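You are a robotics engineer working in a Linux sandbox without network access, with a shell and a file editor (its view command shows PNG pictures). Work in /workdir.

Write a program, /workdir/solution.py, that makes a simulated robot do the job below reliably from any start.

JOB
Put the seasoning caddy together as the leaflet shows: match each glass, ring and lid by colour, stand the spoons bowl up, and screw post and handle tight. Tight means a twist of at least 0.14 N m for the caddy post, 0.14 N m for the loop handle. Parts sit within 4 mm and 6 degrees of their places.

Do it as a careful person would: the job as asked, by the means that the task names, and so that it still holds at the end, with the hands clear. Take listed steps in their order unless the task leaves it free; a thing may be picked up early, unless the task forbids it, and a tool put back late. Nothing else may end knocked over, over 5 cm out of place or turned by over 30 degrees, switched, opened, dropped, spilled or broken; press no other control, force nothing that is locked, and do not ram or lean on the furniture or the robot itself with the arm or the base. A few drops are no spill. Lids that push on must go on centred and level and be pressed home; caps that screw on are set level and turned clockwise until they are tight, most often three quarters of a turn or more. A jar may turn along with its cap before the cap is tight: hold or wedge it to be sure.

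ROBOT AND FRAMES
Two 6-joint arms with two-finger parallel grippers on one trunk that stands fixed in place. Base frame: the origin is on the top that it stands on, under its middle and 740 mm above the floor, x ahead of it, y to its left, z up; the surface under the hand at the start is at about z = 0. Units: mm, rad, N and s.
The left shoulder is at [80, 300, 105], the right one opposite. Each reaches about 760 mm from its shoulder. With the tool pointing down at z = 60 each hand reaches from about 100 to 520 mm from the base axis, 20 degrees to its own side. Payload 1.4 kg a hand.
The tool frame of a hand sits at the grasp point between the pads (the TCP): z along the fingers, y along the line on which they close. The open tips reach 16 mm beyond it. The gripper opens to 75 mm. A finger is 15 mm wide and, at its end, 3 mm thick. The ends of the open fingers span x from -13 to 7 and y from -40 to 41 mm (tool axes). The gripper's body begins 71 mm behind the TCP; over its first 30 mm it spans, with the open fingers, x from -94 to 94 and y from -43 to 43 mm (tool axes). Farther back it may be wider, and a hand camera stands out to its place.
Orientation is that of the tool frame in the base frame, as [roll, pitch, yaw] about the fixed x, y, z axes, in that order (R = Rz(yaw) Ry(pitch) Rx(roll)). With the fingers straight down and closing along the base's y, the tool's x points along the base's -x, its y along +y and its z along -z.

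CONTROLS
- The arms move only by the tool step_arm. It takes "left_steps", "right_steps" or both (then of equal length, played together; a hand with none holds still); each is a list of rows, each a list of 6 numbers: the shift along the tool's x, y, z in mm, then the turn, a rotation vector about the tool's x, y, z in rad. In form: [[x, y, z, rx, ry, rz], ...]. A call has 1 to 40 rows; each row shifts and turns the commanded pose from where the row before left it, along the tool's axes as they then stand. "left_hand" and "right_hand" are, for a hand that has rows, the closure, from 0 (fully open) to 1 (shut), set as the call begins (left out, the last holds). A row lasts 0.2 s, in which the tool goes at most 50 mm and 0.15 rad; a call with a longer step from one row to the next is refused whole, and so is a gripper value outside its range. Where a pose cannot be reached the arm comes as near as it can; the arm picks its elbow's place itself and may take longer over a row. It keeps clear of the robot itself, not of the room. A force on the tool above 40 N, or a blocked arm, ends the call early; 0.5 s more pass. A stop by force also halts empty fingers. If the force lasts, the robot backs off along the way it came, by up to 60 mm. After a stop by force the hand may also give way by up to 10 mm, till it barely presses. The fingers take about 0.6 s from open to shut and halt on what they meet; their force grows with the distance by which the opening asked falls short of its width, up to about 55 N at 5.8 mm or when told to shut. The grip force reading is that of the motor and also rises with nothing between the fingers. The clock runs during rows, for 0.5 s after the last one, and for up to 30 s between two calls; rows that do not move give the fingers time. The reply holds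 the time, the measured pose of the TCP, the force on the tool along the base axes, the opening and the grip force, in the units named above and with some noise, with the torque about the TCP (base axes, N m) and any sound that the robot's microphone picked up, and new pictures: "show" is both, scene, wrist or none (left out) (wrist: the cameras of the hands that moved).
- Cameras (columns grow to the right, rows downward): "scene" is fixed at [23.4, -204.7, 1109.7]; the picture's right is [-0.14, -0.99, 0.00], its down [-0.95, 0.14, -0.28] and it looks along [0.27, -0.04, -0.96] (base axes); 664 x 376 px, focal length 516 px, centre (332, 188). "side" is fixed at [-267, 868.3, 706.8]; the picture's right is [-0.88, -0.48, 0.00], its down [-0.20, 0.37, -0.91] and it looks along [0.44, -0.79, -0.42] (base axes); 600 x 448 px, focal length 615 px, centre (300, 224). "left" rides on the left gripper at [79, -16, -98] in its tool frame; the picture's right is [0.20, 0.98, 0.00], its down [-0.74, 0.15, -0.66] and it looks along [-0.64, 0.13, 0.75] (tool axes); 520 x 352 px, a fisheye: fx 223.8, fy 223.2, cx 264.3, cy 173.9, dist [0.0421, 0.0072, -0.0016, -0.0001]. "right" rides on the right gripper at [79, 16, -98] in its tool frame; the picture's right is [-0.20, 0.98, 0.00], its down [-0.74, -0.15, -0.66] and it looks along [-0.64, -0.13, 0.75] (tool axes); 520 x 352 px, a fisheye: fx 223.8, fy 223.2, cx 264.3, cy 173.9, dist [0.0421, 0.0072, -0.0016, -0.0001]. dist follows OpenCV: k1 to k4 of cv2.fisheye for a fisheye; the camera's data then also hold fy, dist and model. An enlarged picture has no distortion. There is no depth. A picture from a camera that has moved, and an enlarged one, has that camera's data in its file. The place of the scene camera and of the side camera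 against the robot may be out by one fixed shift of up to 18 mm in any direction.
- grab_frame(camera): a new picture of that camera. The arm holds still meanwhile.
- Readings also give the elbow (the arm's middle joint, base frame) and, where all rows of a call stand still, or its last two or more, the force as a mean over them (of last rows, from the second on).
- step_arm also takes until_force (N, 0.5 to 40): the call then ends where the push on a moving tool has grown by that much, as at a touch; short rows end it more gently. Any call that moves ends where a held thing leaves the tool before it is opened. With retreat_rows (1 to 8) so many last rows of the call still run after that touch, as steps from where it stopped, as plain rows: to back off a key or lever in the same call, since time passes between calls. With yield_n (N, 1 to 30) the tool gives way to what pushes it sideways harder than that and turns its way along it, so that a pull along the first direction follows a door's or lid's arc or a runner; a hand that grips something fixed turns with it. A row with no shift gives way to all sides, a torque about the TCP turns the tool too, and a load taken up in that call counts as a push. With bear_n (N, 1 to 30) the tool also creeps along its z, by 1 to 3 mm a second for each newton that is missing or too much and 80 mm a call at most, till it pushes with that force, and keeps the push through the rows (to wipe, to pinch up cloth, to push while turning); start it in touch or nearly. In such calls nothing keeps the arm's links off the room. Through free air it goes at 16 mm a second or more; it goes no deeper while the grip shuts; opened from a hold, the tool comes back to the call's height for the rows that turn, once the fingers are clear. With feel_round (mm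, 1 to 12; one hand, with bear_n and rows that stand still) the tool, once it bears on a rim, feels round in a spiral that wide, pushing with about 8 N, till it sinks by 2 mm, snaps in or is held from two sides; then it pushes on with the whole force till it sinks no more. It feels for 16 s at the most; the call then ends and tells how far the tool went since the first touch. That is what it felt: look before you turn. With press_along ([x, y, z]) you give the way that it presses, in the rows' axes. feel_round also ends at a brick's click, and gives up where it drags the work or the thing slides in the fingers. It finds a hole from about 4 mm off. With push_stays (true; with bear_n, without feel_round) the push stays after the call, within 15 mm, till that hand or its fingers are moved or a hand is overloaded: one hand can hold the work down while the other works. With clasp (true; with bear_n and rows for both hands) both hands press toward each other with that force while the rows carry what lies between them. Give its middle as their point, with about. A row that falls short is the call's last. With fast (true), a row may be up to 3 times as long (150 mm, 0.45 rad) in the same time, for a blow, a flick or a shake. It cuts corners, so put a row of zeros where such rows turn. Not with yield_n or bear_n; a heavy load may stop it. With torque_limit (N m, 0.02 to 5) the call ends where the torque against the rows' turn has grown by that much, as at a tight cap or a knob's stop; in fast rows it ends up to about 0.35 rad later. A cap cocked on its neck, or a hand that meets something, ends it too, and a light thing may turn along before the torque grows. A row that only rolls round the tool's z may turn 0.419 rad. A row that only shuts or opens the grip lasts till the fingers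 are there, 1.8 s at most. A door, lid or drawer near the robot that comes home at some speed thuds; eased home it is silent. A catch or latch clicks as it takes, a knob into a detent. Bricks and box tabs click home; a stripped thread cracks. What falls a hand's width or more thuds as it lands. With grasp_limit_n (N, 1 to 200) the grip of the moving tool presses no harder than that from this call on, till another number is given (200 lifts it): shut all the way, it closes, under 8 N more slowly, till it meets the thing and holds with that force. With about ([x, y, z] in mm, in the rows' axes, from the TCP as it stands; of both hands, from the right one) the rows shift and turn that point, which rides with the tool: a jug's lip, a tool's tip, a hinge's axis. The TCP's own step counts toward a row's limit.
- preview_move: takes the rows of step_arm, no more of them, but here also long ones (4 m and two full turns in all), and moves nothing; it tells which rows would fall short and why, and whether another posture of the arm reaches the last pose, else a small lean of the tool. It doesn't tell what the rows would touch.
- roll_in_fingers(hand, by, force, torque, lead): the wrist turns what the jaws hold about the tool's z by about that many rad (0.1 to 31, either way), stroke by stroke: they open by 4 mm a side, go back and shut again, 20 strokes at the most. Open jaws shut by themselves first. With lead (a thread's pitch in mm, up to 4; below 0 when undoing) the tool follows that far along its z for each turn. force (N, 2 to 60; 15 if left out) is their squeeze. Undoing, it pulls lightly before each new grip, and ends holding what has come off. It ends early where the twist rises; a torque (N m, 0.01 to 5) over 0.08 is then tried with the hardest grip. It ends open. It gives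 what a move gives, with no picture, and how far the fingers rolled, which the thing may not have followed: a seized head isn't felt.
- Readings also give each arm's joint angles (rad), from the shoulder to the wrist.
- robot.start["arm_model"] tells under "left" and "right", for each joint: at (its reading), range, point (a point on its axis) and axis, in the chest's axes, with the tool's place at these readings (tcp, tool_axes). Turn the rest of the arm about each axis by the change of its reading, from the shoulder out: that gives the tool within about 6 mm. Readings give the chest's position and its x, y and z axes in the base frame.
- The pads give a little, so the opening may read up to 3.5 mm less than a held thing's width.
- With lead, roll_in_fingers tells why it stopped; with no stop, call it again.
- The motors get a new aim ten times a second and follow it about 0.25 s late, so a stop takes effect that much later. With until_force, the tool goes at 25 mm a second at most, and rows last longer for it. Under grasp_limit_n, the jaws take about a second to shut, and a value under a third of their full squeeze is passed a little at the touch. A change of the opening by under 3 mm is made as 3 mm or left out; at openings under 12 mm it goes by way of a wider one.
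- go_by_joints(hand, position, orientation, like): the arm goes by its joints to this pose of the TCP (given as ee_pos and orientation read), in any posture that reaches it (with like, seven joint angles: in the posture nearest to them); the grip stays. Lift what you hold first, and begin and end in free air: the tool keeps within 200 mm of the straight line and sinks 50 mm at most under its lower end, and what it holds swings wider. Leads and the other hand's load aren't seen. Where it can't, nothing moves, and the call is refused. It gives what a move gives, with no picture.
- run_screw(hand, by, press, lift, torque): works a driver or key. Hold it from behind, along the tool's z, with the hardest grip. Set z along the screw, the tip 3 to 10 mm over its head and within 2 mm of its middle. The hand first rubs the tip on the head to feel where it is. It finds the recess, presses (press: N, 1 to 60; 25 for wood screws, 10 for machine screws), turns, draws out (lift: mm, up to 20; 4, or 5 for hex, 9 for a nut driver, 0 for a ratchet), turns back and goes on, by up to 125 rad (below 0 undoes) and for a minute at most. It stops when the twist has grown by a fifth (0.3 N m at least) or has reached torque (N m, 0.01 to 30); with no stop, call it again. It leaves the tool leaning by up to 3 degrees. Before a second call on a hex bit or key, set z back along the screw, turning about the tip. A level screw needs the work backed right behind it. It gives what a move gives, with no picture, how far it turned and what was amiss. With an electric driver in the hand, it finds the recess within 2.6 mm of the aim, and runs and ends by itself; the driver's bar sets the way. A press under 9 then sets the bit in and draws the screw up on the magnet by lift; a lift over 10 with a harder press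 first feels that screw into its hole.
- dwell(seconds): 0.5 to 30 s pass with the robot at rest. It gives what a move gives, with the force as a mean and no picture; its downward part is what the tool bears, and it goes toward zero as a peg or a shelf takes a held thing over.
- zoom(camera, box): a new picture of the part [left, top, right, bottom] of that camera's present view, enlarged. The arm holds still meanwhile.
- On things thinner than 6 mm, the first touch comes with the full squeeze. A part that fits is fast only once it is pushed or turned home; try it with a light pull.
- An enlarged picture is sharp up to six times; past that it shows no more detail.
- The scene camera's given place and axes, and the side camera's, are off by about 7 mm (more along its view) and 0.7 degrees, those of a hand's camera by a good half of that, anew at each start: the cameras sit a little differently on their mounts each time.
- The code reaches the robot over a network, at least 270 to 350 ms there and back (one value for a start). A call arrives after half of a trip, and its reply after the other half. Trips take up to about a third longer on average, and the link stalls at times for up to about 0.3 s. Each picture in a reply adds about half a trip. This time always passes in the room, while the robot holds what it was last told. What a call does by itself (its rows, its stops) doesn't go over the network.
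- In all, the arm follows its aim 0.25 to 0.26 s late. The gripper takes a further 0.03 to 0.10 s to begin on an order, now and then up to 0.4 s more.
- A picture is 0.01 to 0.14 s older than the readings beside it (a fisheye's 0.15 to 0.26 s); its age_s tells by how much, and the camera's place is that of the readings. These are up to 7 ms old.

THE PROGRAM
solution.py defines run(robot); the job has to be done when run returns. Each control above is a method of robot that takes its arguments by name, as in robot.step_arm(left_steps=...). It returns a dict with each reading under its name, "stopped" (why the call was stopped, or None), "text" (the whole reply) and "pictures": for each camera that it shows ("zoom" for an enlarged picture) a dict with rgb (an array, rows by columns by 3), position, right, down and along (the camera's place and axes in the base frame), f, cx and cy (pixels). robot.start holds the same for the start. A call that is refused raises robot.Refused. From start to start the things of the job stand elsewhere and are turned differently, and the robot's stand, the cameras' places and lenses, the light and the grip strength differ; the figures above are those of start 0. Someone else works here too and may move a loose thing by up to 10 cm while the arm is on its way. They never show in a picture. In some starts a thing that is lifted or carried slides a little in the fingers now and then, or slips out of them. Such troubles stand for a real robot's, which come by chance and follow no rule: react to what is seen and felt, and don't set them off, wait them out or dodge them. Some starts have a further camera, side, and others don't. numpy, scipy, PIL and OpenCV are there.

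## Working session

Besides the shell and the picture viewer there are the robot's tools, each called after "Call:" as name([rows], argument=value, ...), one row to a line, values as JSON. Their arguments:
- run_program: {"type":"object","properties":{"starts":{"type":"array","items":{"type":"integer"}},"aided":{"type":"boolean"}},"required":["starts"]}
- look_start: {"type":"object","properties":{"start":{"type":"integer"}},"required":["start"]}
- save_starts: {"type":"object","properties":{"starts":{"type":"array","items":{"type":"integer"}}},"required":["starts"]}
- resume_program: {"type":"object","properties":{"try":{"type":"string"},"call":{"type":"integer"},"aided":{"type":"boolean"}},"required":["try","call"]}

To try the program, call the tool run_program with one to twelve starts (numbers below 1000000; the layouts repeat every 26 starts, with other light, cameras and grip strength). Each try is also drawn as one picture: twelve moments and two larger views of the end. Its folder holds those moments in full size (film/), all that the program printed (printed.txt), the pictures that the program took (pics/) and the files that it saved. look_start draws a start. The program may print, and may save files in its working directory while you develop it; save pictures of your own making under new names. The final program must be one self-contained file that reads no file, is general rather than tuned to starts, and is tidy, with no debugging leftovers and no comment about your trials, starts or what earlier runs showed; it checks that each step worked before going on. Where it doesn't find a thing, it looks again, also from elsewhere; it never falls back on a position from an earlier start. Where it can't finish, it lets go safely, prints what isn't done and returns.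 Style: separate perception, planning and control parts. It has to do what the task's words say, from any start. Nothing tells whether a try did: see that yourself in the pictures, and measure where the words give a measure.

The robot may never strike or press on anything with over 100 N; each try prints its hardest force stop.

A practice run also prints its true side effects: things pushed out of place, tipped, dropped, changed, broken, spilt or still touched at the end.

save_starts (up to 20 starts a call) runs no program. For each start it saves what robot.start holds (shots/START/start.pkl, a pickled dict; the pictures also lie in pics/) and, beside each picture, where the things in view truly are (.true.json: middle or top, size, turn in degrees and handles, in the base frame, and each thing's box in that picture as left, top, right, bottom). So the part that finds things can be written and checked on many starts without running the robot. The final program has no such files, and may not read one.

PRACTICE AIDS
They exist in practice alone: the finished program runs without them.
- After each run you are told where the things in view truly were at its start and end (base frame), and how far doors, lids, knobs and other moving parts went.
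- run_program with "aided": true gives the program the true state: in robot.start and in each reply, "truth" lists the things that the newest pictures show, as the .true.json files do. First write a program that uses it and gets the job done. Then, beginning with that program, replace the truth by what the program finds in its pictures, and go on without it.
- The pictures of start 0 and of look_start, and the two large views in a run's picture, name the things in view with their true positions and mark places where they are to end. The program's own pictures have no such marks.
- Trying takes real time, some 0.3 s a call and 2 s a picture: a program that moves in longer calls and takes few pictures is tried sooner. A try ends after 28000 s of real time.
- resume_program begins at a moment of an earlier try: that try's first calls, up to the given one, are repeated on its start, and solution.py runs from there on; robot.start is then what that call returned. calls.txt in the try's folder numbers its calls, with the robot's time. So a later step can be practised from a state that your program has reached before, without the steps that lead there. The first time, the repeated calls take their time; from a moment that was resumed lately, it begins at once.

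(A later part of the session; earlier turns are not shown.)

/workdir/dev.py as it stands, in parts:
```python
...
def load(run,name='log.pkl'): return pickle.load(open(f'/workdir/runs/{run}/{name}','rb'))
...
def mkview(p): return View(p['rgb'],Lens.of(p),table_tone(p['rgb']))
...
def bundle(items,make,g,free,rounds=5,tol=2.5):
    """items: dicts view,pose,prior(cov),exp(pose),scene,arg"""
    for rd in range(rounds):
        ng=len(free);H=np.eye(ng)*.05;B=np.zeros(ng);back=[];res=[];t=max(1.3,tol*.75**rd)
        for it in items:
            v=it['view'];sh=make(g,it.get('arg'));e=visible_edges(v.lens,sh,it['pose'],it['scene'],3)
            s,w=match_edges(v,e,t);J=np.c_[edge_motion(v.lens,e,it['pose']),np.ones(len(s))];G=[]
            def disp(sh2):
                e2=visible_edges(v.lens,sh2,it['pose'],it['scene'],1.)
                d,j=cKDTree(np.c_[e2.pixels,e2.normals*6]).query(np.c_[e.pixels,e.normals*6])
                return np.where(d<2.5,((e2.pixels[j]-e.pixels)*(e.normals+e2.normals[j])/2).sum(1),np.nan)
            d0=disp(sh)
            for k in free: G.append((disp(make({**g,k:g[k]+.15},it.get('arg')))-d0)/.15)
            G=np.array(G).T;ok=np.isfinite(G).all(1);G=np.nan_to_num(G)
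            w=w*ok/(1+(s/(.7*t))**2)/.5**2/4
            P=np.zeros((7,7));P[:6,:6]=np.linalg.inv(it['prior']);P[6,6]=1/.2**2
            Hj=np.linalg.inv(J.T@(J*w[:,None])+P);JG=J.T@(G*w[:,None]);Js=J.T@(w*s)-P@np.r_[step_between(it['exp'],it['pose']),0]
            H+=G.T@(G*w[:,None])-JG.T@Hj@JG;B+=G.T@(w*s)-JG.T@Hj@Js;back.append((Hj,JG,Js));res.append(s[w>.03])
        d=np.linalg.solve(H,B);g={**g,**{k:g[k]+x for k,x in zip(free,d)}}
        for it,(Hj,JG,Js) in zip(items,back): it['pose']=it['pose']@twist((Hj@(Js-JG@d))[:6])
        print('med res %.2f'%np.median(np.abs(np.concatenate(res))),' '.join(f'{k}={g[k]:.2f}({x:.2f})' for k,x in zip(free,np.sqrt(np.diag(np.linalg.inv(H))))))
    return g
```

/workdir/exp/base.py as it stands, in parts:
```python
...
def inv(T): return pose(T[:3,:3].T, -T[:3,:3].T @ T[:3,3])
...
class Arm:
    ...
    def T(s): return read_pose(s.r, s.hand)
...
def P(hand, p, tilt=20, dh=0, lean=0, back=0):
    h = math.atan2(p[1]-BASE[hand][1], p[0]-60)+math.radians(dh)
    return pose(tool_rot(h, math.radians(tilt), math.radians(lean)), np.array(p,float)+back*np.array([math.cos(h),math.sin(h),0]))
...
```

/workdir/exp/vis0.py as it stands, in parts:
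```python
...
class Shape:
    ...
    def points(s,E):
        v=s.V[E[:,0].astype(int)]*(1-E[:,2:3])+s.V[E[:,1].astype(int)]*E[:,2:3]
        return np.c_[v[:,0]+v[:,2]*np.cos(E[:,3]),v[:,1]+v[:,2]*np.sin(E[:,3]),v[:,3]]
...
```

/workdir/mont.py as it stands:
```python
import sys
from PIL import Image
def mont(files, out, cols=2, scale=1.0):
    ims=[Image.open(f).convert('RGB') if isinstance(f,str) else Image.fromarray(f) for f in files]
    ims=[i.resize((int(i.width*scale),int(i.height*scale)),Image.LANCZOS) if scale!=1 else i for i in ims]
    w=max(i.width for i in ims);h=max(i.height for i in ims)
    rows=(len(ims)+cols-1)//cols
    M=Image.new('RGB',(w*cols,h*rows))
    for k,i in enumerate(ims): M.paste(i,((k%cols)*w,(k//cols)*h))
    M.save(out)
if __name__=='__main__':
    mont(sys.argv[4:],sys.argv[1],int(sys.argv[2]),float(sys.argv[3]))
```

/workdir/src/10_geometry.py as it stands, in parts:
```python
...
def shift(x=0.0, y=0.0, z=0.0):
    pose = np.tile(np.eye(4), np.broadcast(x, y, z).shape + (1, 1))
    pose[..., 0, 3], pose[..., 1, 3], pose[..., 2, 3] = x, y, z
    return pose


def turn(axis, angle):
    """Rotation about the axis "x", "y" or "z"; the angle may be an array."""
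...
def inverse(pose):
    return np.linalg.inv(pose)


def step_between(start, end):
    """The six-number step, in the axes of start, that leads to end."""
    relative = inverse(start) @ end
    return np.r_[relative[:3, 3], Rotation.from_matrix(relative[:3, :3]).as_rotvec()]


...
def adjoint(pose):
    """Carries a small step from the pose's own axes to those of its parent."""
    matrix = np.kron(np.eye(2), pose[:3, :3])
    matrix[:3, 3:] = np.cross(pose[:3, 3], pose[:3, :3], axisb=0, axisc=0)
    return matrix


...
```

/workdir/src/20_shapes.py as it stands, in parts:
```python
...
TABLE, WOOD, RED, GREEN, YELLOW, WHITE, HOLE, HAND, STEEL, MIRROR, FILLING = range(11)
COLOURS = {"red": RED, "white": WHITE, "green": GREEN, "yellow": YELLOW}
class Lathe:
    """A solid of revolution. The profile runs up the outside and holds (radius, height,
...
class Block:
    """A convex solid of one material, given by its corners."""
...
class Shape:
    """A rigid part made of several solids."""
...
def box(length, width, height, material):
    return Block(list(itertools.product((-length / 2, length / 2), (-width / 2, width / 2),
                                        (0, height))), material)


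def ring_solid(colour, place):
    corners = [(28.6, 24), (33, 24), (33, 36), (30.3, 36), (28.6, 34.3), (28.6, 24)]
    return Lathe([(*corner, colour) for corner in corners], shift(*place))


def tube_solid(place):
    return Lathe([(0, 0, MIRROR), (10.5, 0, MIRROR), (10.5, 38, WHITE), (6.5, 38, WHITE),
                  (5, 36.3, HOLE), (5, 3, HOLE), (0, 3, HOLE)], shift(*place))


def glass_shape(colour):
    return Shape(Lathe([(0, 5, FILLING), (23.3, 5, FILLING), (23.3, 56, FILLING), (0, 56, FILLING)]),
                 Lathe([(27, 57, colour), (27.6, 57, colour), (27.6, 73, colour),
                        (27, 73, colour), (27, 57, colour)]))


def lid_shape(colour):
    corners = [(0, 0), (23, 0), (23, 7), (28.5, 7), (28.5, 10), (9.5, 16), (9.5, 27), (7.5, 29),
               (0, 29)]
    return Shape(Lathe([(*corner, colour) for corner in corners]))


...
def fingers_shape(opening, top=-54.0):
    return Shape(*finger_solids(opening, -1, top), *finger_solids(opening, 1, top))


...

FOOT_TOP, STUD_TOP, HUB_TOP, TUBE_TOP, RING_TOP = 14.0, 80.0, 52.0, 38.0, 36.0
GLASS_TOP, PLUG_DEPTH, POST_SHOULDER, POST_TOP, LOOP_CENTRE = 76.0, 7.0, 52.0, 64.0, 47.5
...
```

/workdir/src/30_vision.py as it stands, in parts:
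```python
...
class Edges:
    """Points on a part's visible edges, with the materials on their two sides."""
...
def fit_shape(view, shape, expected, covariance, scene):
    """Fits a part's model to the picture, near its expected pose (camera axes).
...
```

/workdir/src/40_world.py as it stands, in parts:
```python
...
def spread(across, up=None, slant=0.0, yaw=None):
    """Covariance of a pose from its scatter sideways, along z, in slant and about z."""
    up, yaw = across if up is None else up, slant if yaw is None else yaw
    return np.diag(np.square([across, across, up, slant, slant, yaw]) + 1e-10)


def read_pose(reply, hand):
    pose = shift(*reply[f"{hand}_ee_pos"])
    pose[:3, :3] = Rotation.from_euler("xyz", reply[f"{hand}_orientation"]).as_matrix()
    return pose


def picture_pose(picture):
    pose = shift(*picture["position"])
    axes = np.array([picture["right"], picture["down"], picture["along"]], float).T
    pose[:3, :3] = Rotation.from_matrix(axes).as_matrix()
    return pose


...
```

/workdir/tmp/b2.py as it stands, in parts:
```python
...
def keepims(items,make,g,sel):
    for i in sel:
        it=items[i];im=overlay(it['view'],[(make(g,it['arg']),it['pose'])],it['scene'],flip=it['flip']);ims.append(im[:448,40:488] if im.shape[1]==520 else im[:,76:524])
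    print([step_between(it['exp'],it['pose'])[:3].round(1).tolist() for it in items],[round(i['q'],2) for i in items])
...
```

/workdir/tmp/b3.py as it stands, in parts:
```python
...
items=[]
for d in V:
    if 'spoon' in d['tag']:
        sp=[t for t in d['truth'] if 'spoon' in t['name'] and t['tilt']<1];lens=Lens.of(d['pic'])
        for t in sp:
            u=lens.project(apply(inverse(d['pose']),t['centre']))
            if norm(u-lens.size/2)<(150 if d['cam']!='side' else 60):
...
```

View /workdir/tmp/m.png

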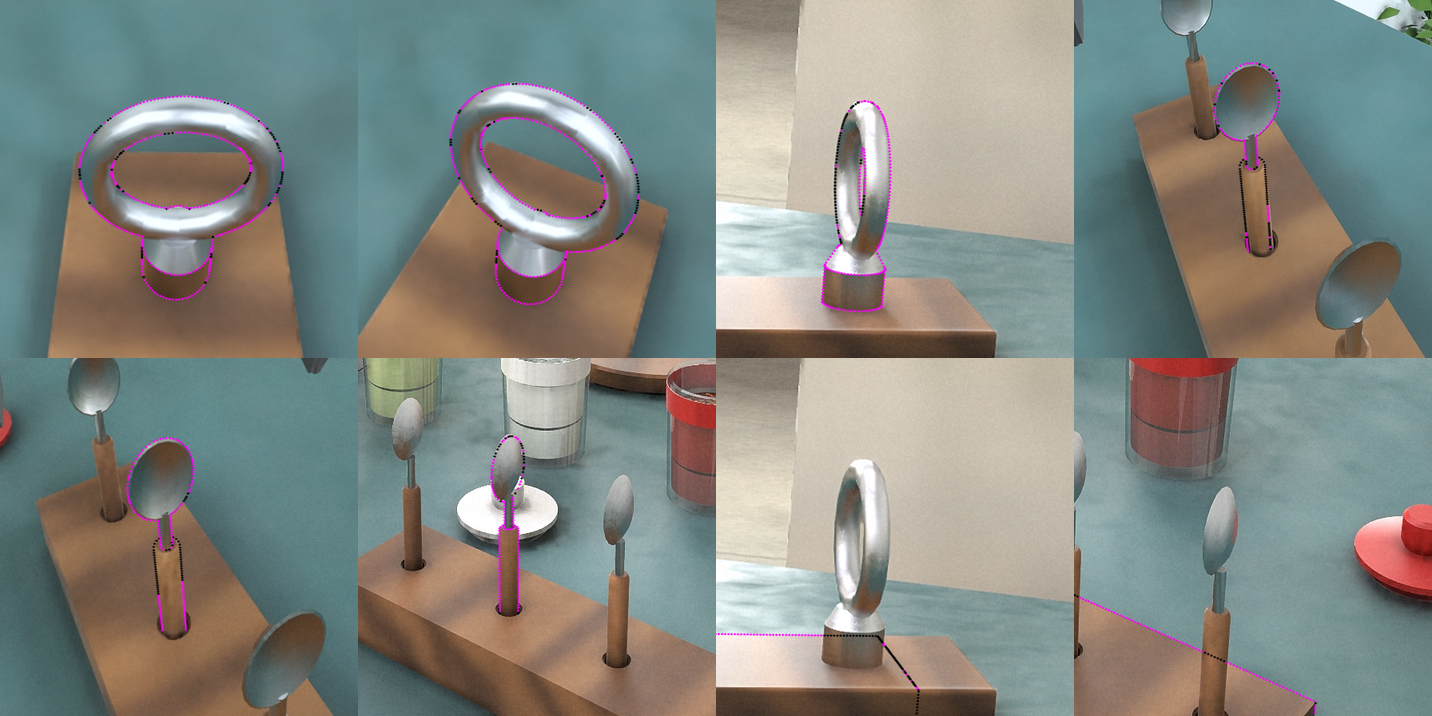

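```bash
cd /workdir; python3 - <<'EOF'
p='src/20_shapes.py';s=open(p).read()
a=s.index("def glass_shape");b=s.index("def lid_shape")
s=s[:a]+'''def glass_shape(colour):
    return Shape(Lathe([(0, 8.2, FILLING), (22.4, 8.2, FILLING), (24.4, 57, FILLING),
                        (0, 57, FILLING)]),
                 Lathe([(26.9, 59.2, colour), (27.3, 59.2, colour), (27.3, 73.8, colour),
                        (26.9, 73.8, colour), (26.9, 59.2, colour)]))


'''+s[b:]
a=s.index("FOOT_TOP, STUD_TOP");
s=s[:a]+'''FOOT_TOP, STUD_TOP, HUB_TOP, TUBE_TOP, RING_TOP = 16.0, 80.0, 52.0, 38.0, 36.0
GLASS_TOP, PLUG_DEPTH, POST_SHOULDER, POST_TOP, LOOP_CENTRE = 76.0, 7.0, 52.0, 64.0, 47.0
STAND_TOP, STAND_PLACE, RACK_TOP, RACK_FLOOR, TUBE_FLOOR = 12.0, 47.5, 32.0, 5.0, 3.0
RINGS = {"red": (33, 33), "white": (33, -33), "green": (-33, 33), "yellow": (-33, -33)}
TUBES = ((64, 0), (0, 64), (0, -64), (-64, 0))
RACK_HOLES = (-90, -30, 30, 90)

FOOT = Shape(Lathe([(0, 0, WOOD), (86.8, 0, WOOD), (86.8, 13.6, WOOD), (84.3, FOOT_TOP, WOOD),
                    (3.9, FOOT_TOP, MIRROR), (3.9, 68, STEEL), (3.9, 79, STEEL),
                    (3, STUD_TOP, STEEL), (0, STUD_TOP, STEEL)]))
FRAME = Shape(*(ring_solid(COLOURS[colour], place) for colour, place in RINGS.items()),
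              *(tube_solid(place) for place in TUBES),
              Lathe([(4.4, 0, MIRROR), (13.5, 0, MIRROR), (13.5, HUB_TOP, WHITE),
                     (4.4, HUB_TOP, HOLE), (4.4, 0, HOLE)]))
POST = Shape(Lathe([(0, 0, MIRROR), (10.85, 0, MIRROR), (10.85, 49.5, MIRROR),
                    (9.3, POST_SHOULDER, STEEL), (3.9, POST_SHOULDER, MIRROR), (3.9, 63, MIRROR),
                    (3, POST_TOP, STEEL), (0, POST_TOP, STEEL)]))
HANDLE = Shape(Lathe([(0, 0, MIRROR), (10.9, 0, MIRROR), (10.9, 14, STEEL), (6.9, 21, STEEL),
                      (0, 21, STEEL)]),
               Lathe([(24.4 + 4.5 * math.cos(a), 4.5 * math.sin(a), STEEL)
                      for a in np.linspace(0, 2 * math.pi, 17)],
                     shift(z=LOOP_CENTRE) @ turn("x", math.pi / 2), squash=1.02))
SPOON = Shape(Lathe([(0, 0, WOOD), (4.35, 0, WOOD), (4.35, 69, WOOD), (2, 70, MIRROR),
                     (2, 85, MIRROR), (0, 85, MIRROR)]),
              Lathe([(11 * math.sin(a), 99.3 - 15.8 * math.cos(a), MIRROR)
                     for a in np.linspace(0, math.pi, 13)], squash=0.26))
STAND = Shape(box(175, 73.5, STAND_TOP, WOOD))
RACK = Shape(box(234, 60, RACK_TOP, WOOD))
LEAFLET = Shape(Block([(x, y, z) for x, z in ((0, 0), (130, 250), (260, 0)) for y in (-190, 190)],
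                      WHITE))
'''
open(p,'w').write(s)
p='dev.py';s=open(p).read()
s=s.replace("ng=len(free);H=np.eye(ng)*.05;","acc={};ng=len(free);H=np.eye(ng)*.05;")
s=s.replace("""            Hj=np.linalg.inv(J.T@(J*w[:,None])+P);JG=J.T@(G*w[:,None]);Js=J.T@(w*s)-P@np.r_[step_between(it['exp'],it['pose']),0]
            H+=G.T@(G*w[:,None])-JG.T@Hj@JG;B+=G.T@(w*s)-JG.T@Hj@Js;back.append((Hj,JG,Js));res.append(s[w>.03])
""","""            a=acc.setdefault(it.get('group',id(it)),[P,0,-P@np.r_[step_between(it['exp'],it['pose']),0]])
            a[0]=a[0]+J.T@(J*w[:,None]);a[1]=a[1]+J.T@(G*w[:,None]);a[2]=a[2]+J.T@(w*s);H+=G.T@(G*w[:,None]);B+=G.T@(w*s);res.append(s[w>.03])
        for a in acc.values(): a[0]=np.linalg.inv(a[0]);H-=a[1].T@a[0]@a[1];B-=a[1].T@a[0]@a[2]
        back=[acc[it.get('group',id(it))] for it in items]
""")
open(p,'w').write(s)
EOF
cat > tmp/b4.py <<'EOF'
exec(open('tmp/b2.py').read().split("def make(g,c)")[0])
def make(g,o):
    global FINGER
    FINGER=((16,6.5,g['f0'],g['t0'],g['u0']),(-2,g['n1'],g['f1'],g['t1'],g['u1']),(-20,g['n2'],g['f2'],g['t2'],g['u2']),(-54,g['n3'],-92,g['t3'],8))
    return fingers_shape(o+g['gap'])
g=dict(f0=-5.5,t0=2.5,u0=2.5,n1=6.5,f1=-21.5,t1=6,u1=2.5,n2=6.5,f2=-37.5,t2=11,u2=2.5,n3=6.5,t3=23,gap=0)
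items=[];cover=Shape(Block(list(itertools.product((-100,30),(-90,90),(-24,-23))),HAND))
for run in ('005_start2','005_start12'):
    L=load(run)
    for d in L:
        if d['tag']=='fingers' and d['opening']>5:
            h=d['cam'];M=inverse(picture_pose(L[0]['pictures'][h]))@read_pose(L[0],h);A=adjoint(inverse(M));S=A@spread(3.5,slant=.3*DEG)@A.T;v=mkview(d['pictures']['zoom'])
            if d['opening']>70: f=fit_shape(v,make(g,d['opening']),M,S,[(cover,M)]);print(f.quality,step_between(M,f.pose))
            items.append(dict(view=v,pose=f.pose,exp=M,prior=S,scene=[(cover,f.pose)],arg=d['opening'],q=f.quality,flip=True,group=(run,h)))
g=bundle(items,make,g,['f0','t0','n1','f1','t1','n2','f2','t2','u1','u2','gap'],tol=5,rounds=8);keepims(items,make,g,[0,6,12])
mont([i[130:400] for i in ims],'tmp/m.png',3,1.3)
EOF
python3 tmp/b4.py | cut -c1-400
```

```text
0.10687022900763359 [ 2.44 -3.41  4.08  0.01 -0.01  0.  ]
0.15355805243445692 [-0.82  1.71 -8.37 -0.   -0.01 -0.  ]
0.13059701492537312 [-1.    3.56 -4.   -0.   -0.01 -0.  ]
0.137546468401487 [-2.88 -1.08 -5.5  -0.   -0.01 -0.  ]
med res 2.01 f0=-5.50(4.47) t0=1.62(0.13) n1=-1.31(1.69) f1=-21.50(4.47) t1=9.56(1.17) n2=5.15(0.17) f2=-32.68(0.47) t2=11.69(0.15) u1=2.50(4.47) u2=2.50(4.47) gap=0.54(0.08)
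med res 1.45 f0=-5.50(4.47) t0=1.13(0.14) n1=-7.60(2.91) f1=-21.50(4.47) t1=13.16(1.84) n2=4.63(0.16) f2=-33.11(0.46) t2=11.79(0.14) u1=2.50(4.47) u2=2.50(4.47) gap=1.19(0.09)
med res 1.07 f0=-5.50(4.47) t0=0.82(0.15) n1=-12.27(3.47) f1=-21.50(4.47) t1=16.21(2.26) n2=4.35(0.17) f2=-34.07(0.50) t2=11.84(0.14) u1=2.50(4.47) u2=2.50(4.47) gap=1.67(0.09)
med res 0.83 f0=-5.50(4.47) t0=0.59(0.16) n1=-14.84(3.68) f1=-21.50(4.47) t1=18.50(2.56) n2=4.17(0.18) f2=-34.73(0.54) t2=11.91(0.15) u1=2.50(4.47) u2=2.50(4.47) gap=2.00(0.10)
med res 0.62 f0=-5.50(4.47) t0=0.39(0.17) n1=-16.20(3.74) f1=-21.50(4.47) t1=20.29(2.76) n2=4.00(0.20) f2=-35.07(0.58) t2=12.01(0.17) u1=2.50(4.47) u2=2.50(4.47) gap=2.20(0.11)
med res 0.54 f0=-5.50(4.47) t0=0.25(0.17) n1=-17.19(3.75) f1=-21.50(4.47) t1=21.48(2.91) n2=3.89(0.22) f2=-35.33(0.61) t2=12.07(0.19) u1=2.50(4.47) u2=2.50(4.47) gap=2.34(0.12)
med res 0.51 f0=-5.50(4.47) t0=0.14(0.17) n1=-18.16(3.74) f1=-21.50(4.47) t1=22.41(2.96) n2=3.79(0.22) f2=-35.59(0.61) t2=12.13(0.20) u1=2.50(4.47) u2=2.50(4.47) gap=2.48(0.11)
med res 0.50 f0=-5.50(4.47) t0=0.06(0.17) n1=-19.11(3.73) f1=-21.50(4.47) t1=23.19(3.00) n2=3.72(0.23) f2=-35.81(0.61) t2=12.18(0.21) u1=2.50(4.47) u2=2.50(4.47) gap=2.60(0.11)
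[[0.7, -2.1, 5.3], [0.7, -2.1, 5.3], [0.7, -2.1, 5.3], [0.7, -2.1, 5.3], [-0.7, 1.4, -7.3], [-0.7, 1.4, -7.3], [-0.7, 1.4, -7.3], [-0.7, 1.4, -7.3], [-0.8, 4.5, -3.0], [-0.8, 4.5, -3.0], [-0.8, 4.5, -3.0], [-0.8, 4.5, -3.0], [-2.7, -1.7, -4.6], [-2.7, -1.7, -4.6], [-2.7, -1.7, -4.6], [-2.7, -1.7, -4.6]] [np.float64(0.11), np.float64(0.11), np.float64(0.11), np.float64(0.11), np.float64(0.15), np.f
```

View /workdir/tmp/m.png

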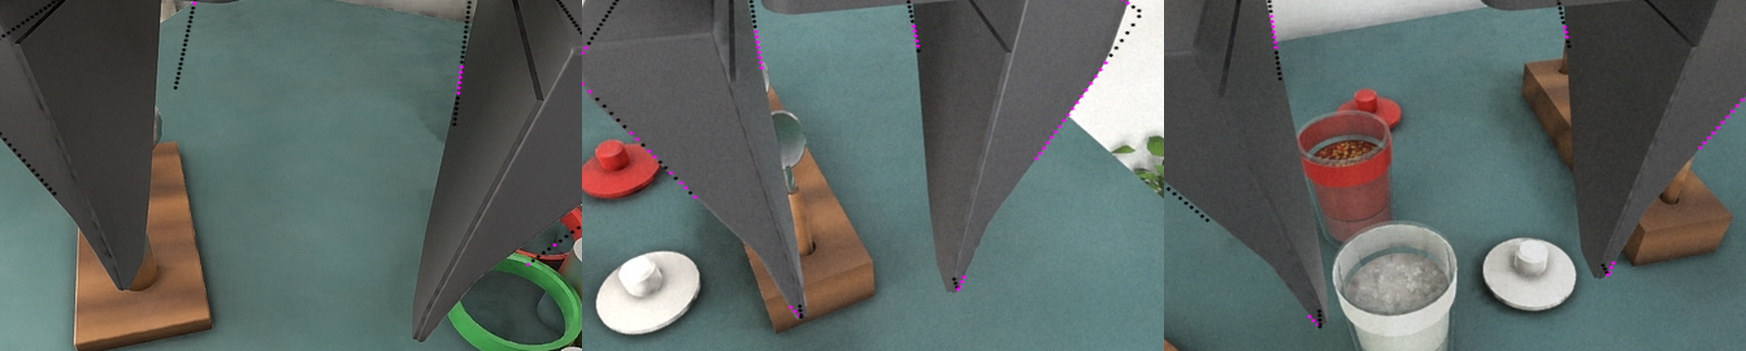

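```bash
cd /workdir; python3 - <<'EOF'
s=open('tmp/b4.py').read()
s=s.replace("[(cover,M)]","[]").replace("[(cover,f.pose)]","[]").replace("items=[];cover","""_ve=visible_edges
def visible_edges(*a,**k):
    e=_ve(*a,**k);m=e.points[:,2]>-28;return Edges(*(c[m] for c in vars(e).values()))
items=[];cover""")
s=s.replace("(-2,g['n1']","(0,g['n1']").replace("['f0','t0','n1','f1','t1','n2','f2','t2','u1','u2','gap']","['f0','t0','f1','t1','f2','t2','t3','gap']").replace("f1=-21.5,t1=6","f1=-20,t1=4")
open('tmp/b4.py','w').write(s)
EOF
python3 tmp/b4.py | cut -c1-400
```

```text
0.5597826086956522 [ 1.9   0.03 -4.56  0.   -0.   -0.  ]
0.5568181818181818 [-3.32  1.41 -2.44 -0.   -0.    0.  ]
0.5454545454545454 [-3.75  5.03  1.85 -0.01 -0.   -0.  ]
0.4367816091954023 [-4.65 -1.18 -1.72 -0.01 -0.    0.01]
med res 1.10 f0=-6.48(0.21) t0=2.75(0.07) f1=-20.80(0.15) t1=4.63(0.07) f2=-34.33(0.18) t2=10.01(0.08) t3=26.19(0.31) gap=0.47(0.07)
med res 0.68 f0=-6.40(0.27) t0=2.63(0.07) f1=-20.97(0.13) t1=4.74(0.06) f2=-32.80(0.18) t2=9.76(0.08) t3=26.14(0.37) gap=0.73(0.07)
med res 0.63 f0=-6.16(0.27) t0=2.58(0.07) f1=-20.82(0.15) t1=4.79(0.06) f2=-32.21(0.18) t2=9.79(0.08) t3=26.59(0.39) gap=0.76(0.07)
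med res 0.61 f0=-5.96(0.27) t0=2.57(0.07) f1=-20.56(0.16) t1=4.86(0.07) f2=-31.82(0.20) t2=9.93(0.08) t3=27.13(0.41) gap=0.69(0.07)
med res 0.55 f0=-5.74(0.28) t0=2.57(0.08) f1=-20.25(0.17) t1=4.95(0.07) f2=-31.44(0.22) t2=10.09(0.09) t3=27.67(0.44) gap=0.61(0.08)
med res 0.54 f0=-5.49(0.28) t0=2.61(0.08) f1=-19.85(0.19) t1=5.05(0.07) f2=-31.19(0.26) t2=10.25(0.09) t3=27.99(0.48) gap=0.48(0.08)
med res 0.50 f0=-5.28(0.28) t0=2.63(0.08) f1=-19.62(0.18) t1=5.11(0.07) f2=-31.02(0.23) t2=10.33(0.09) t3=27.93(0.48) gap=0.43(0.08)
med res 0.47 f0=-5.19(0.25) t0=2.66(0.08) f1=-19.41(0.18) t1=5.15(0.07) f2=-30.92(0.23) t2=10.40(0.09) t3=27.86(0.47) gap=0.40(0.08)
[[0.9, 0.1, -3.3], [0.9, 0.1, -3.3], [0.9, 0.1, -3.3], [0.9, 0.1, -3.3], [-4.2, 1.4, -1.3], [-4.2, 1.4, -1.3], [-4.2, 1.4, -1.3], [-4.2, 1.4, -1.3], [-4.6, 5.0, 3.4], [-4.6, 5.0, 3.4], [-4.6, 5.0, 3.4], [-4.6, 5.0, 3.4], [-6.0, -1.7, 0.8], [-6.0, -1.7, 0.8], [-6.0, -1.7, 0.8], [-6.0, -1.7, 0.8]] [np.float64(0.56), np.float64(0.56), np.float64(0.56), np.float64(0.56), np.float64(0.56), np.float64(0
```

View /workdir/tmp/m.png

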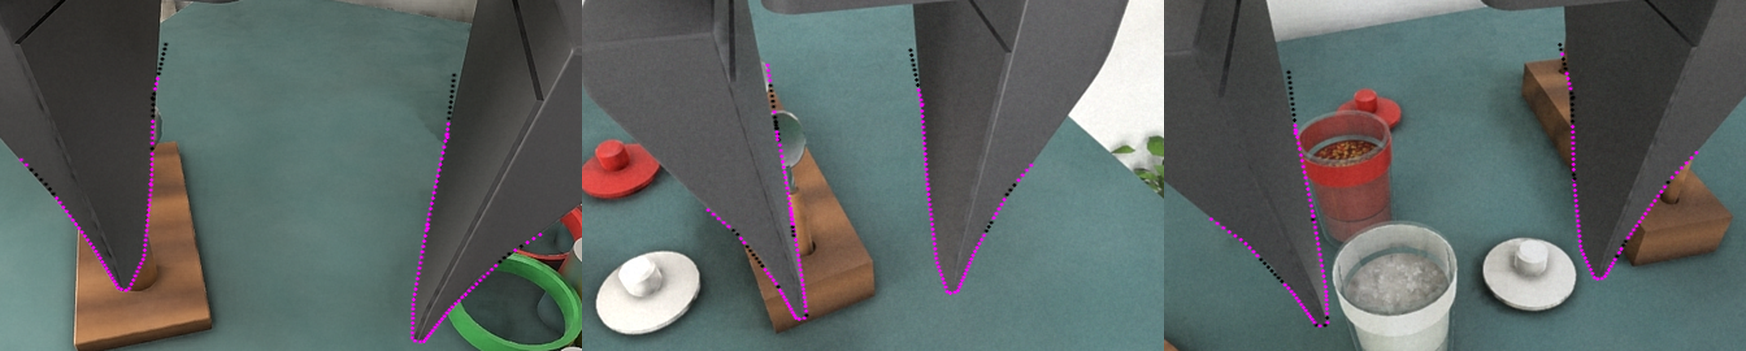

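```bash
cd /workdir; python3 - <<'EOF'
s=open('tmp/b4.py').read()
a=s.index("    FINGER=");b=s.index("    return fingers")
s=s[:a]+"    far=lambda z:g['f0']+(g['f2']-g['f0'])*(16-z)/50\n    FINGER=((16,6.5,g['f0'],g['t0'],g['u0']),(g['z1'],6.5,far(g['z1']),g['t1'],g['u1']),(-34,6.5,g['f2'],g['t2'],g['u2']),(-54,6.5,-92,g['t3'],8))\n"+s[b:]
a=s.index("g=dict(");b=s.index("_ve=")
s=s[:a]+"g=dict(f0=-5.5,t0=2.6,u0=2.,z1=-3,t1=5,u1=2.,f2=-50,t2=16,u2=2.5,t3=25,gap=0)\n"+s[b:]
s=s.replace("['f0','t0','f1','t1','f2','t2','t3','gap']","['f0','t0','z1','t1','f2','t2','gap']").replace("rounds=8","rounds=12").replace(">-28",">-26")
s+="""
for d in V:
    if d['tag']=='start' or (d['tag']=='foot' and d['cam']!='side' and hash(d['pic']['cx'])%3==0):
        M=inverse(d['mount']);A=adjoint(inverse(M));f=fit_shape(mkview(d['pic']),make(g,75),M,A@spread(3.5,slant=.1*DEG)@A.T,[]);print(d['run'],d['cam'],d['tag'],round(f.quality,2),f.edges,step_between(M,f.pose)[:3])
"""
open('tmp/b4.py','w').write(s)
EOF
python3 tmp/b4.py | cut -c1-330
```

```text
0.6946107784431138 [ 1.78  0.01 -4.5   0.   -0.   -0.  ]
0.6687898089171974 [-3.46  1.38 -2.24 -0.   -0.    0.  ]
0.6602564102564102 [-3.93  5.08  2.25 -0.01 -0.   -0.  ]
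0.5859872611464968 [-5.39 -1.5  -0.41 -0.   -0.    0.01]
med res 0.80 f0=-7.12(0.17) t0=2.70(0.07) z1=-3.99(0.15) t1=5.50(0.08) f2=-44.99(0.25) t2=15.37(0.11) gap=0.50(0.08)
med res 0.60 f0=-7.02(0.18) t0=2.63(0.07) z1=-4.69(0.15) t1=5.79(0.08) f2=-42.83(0.24) t2=15.58(0.11) gap=0.62(0.07)
med res 0.58 f0=-7.08(0.17) t0=2.63(0.07) z1=-5.28(0.18) t1=5.99(0.08) f2=-42.26(0.23) t2=15.73(0.12) gap=0.59(0.08)
med res 0.57 f0=-6.93(0.19) t0=2.64(0.07) z1=-5.68(0.19) t1=6.17(0.08) f2=-41.93(0.22) t2=15.88(0.12) gap=0.53(0.08)
med res 0.51 f0=-6.78(0.20) t0=2.67(0.07) z1=-6.09(0.20) t1=6.31(0.08) f2=-41.97(0.24) t2=16.00(0.13) gap=0.46(0.08)
med res 0.47 f0=-6.67(0.21) t0=2.68(0.08) z1=-6.30(0.20) t1=6.42(0.09) f2=-42.03(0.29) t2=16.10(0.13) gap=0.41(0.08)
med res 0.44 f0=-6.57(0.21) t0=2.69(0.08) z1=-6.49(0.20) t1=6.50(0.09) f2=-42.08(0.28) t2=16.16(0.14) gap=0.38(0.09)
med res 0.42 f0=-6.53(0.19) t0=2.71(0.08) z1=-6.76(0.22) t1=6.57(0.09) f2=-42.14(0.24) t2=16.24(0.13) gap=0.35(0.09)
med res 0.41 f0=-6.49(0.21) t0=2.72(0.08) z1=-7.10(0.23) t1=6.66(0.09) f2=-42.17(0.25) t2=16.34(0.13) gap=0.32(0.08)
med res 0.40 f0=-6.41(0.20) t0=2.73(0.08) z1=-7.26(0.18) t1=6.71(0.09) f2=-42.17(0.24) t2=16.41(0.13) gap=0.30(0.08)
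med res 0.40 f0=-6.40(0.21) t0=2.73(0.08) z1=-7.50(0.20) t1=6.75(0.09) f2=-42.28(0.28) t2=16.48(0.13) gap=0.29(0.08)
med res 0.38 f0=-6.37(0.19) t0=2.73(0.07) z1=-7.84(0.22) t1=6.82(0.09) f2=-42.33(0.27) t2=16.51(0.14) gap=0.27(0.08)
[[0.8, 0.1, -3.2], [0.8, 0.1, -3.2], [0.8, 0.1, -3.2], [0.8, 0.1, -3.2], [-4.2, 1.4, -1.6], [-4.2, 1.4, -1.6], [-4.2, 1.4, -1.6], [-4.2, 1.4, -1.6], [-4.7, 5.1, 3.2], [-4.7, 5.1, 3.2], [-4.7, 5.1, 3.2], [-4.7, 5.1, 3.2], [-6.2, -1.7, 0.9], [-6.2, -1.7, 0.9], [-6.2, -1.7, 0.9], [-6.2, -1.7, 0.9]] [np.float64(0.69), np.float64(0.6
004_start0 right foot 0.72 90 [-1.65  1.25 -0.87]
004_start0 right foot 0.87 91 [-1.94  1.31  1.47]
004_start0 right foot 0.71 96 [-1.96  1.05  2.36]
004_start0 right foot 0.78 107 [-1.77  1.3  -1.24]
004_start0 left start 0.94 95 [ 0.68 -1.5   2.06]
004_start0 right start 0.84 95 [-1.82  1.17  1.56]
004_start7 right foot 0.84 145 [-1.04  0.47  1.81]
004_start7 right foot 0.94 108 [-0.96  0.5   1.66]
004_start7 left start 0.89 96 [-0.24  0.39 -0.96]
004_start7 right start 0.85 97 [-0.94  0.52  2.38]
```

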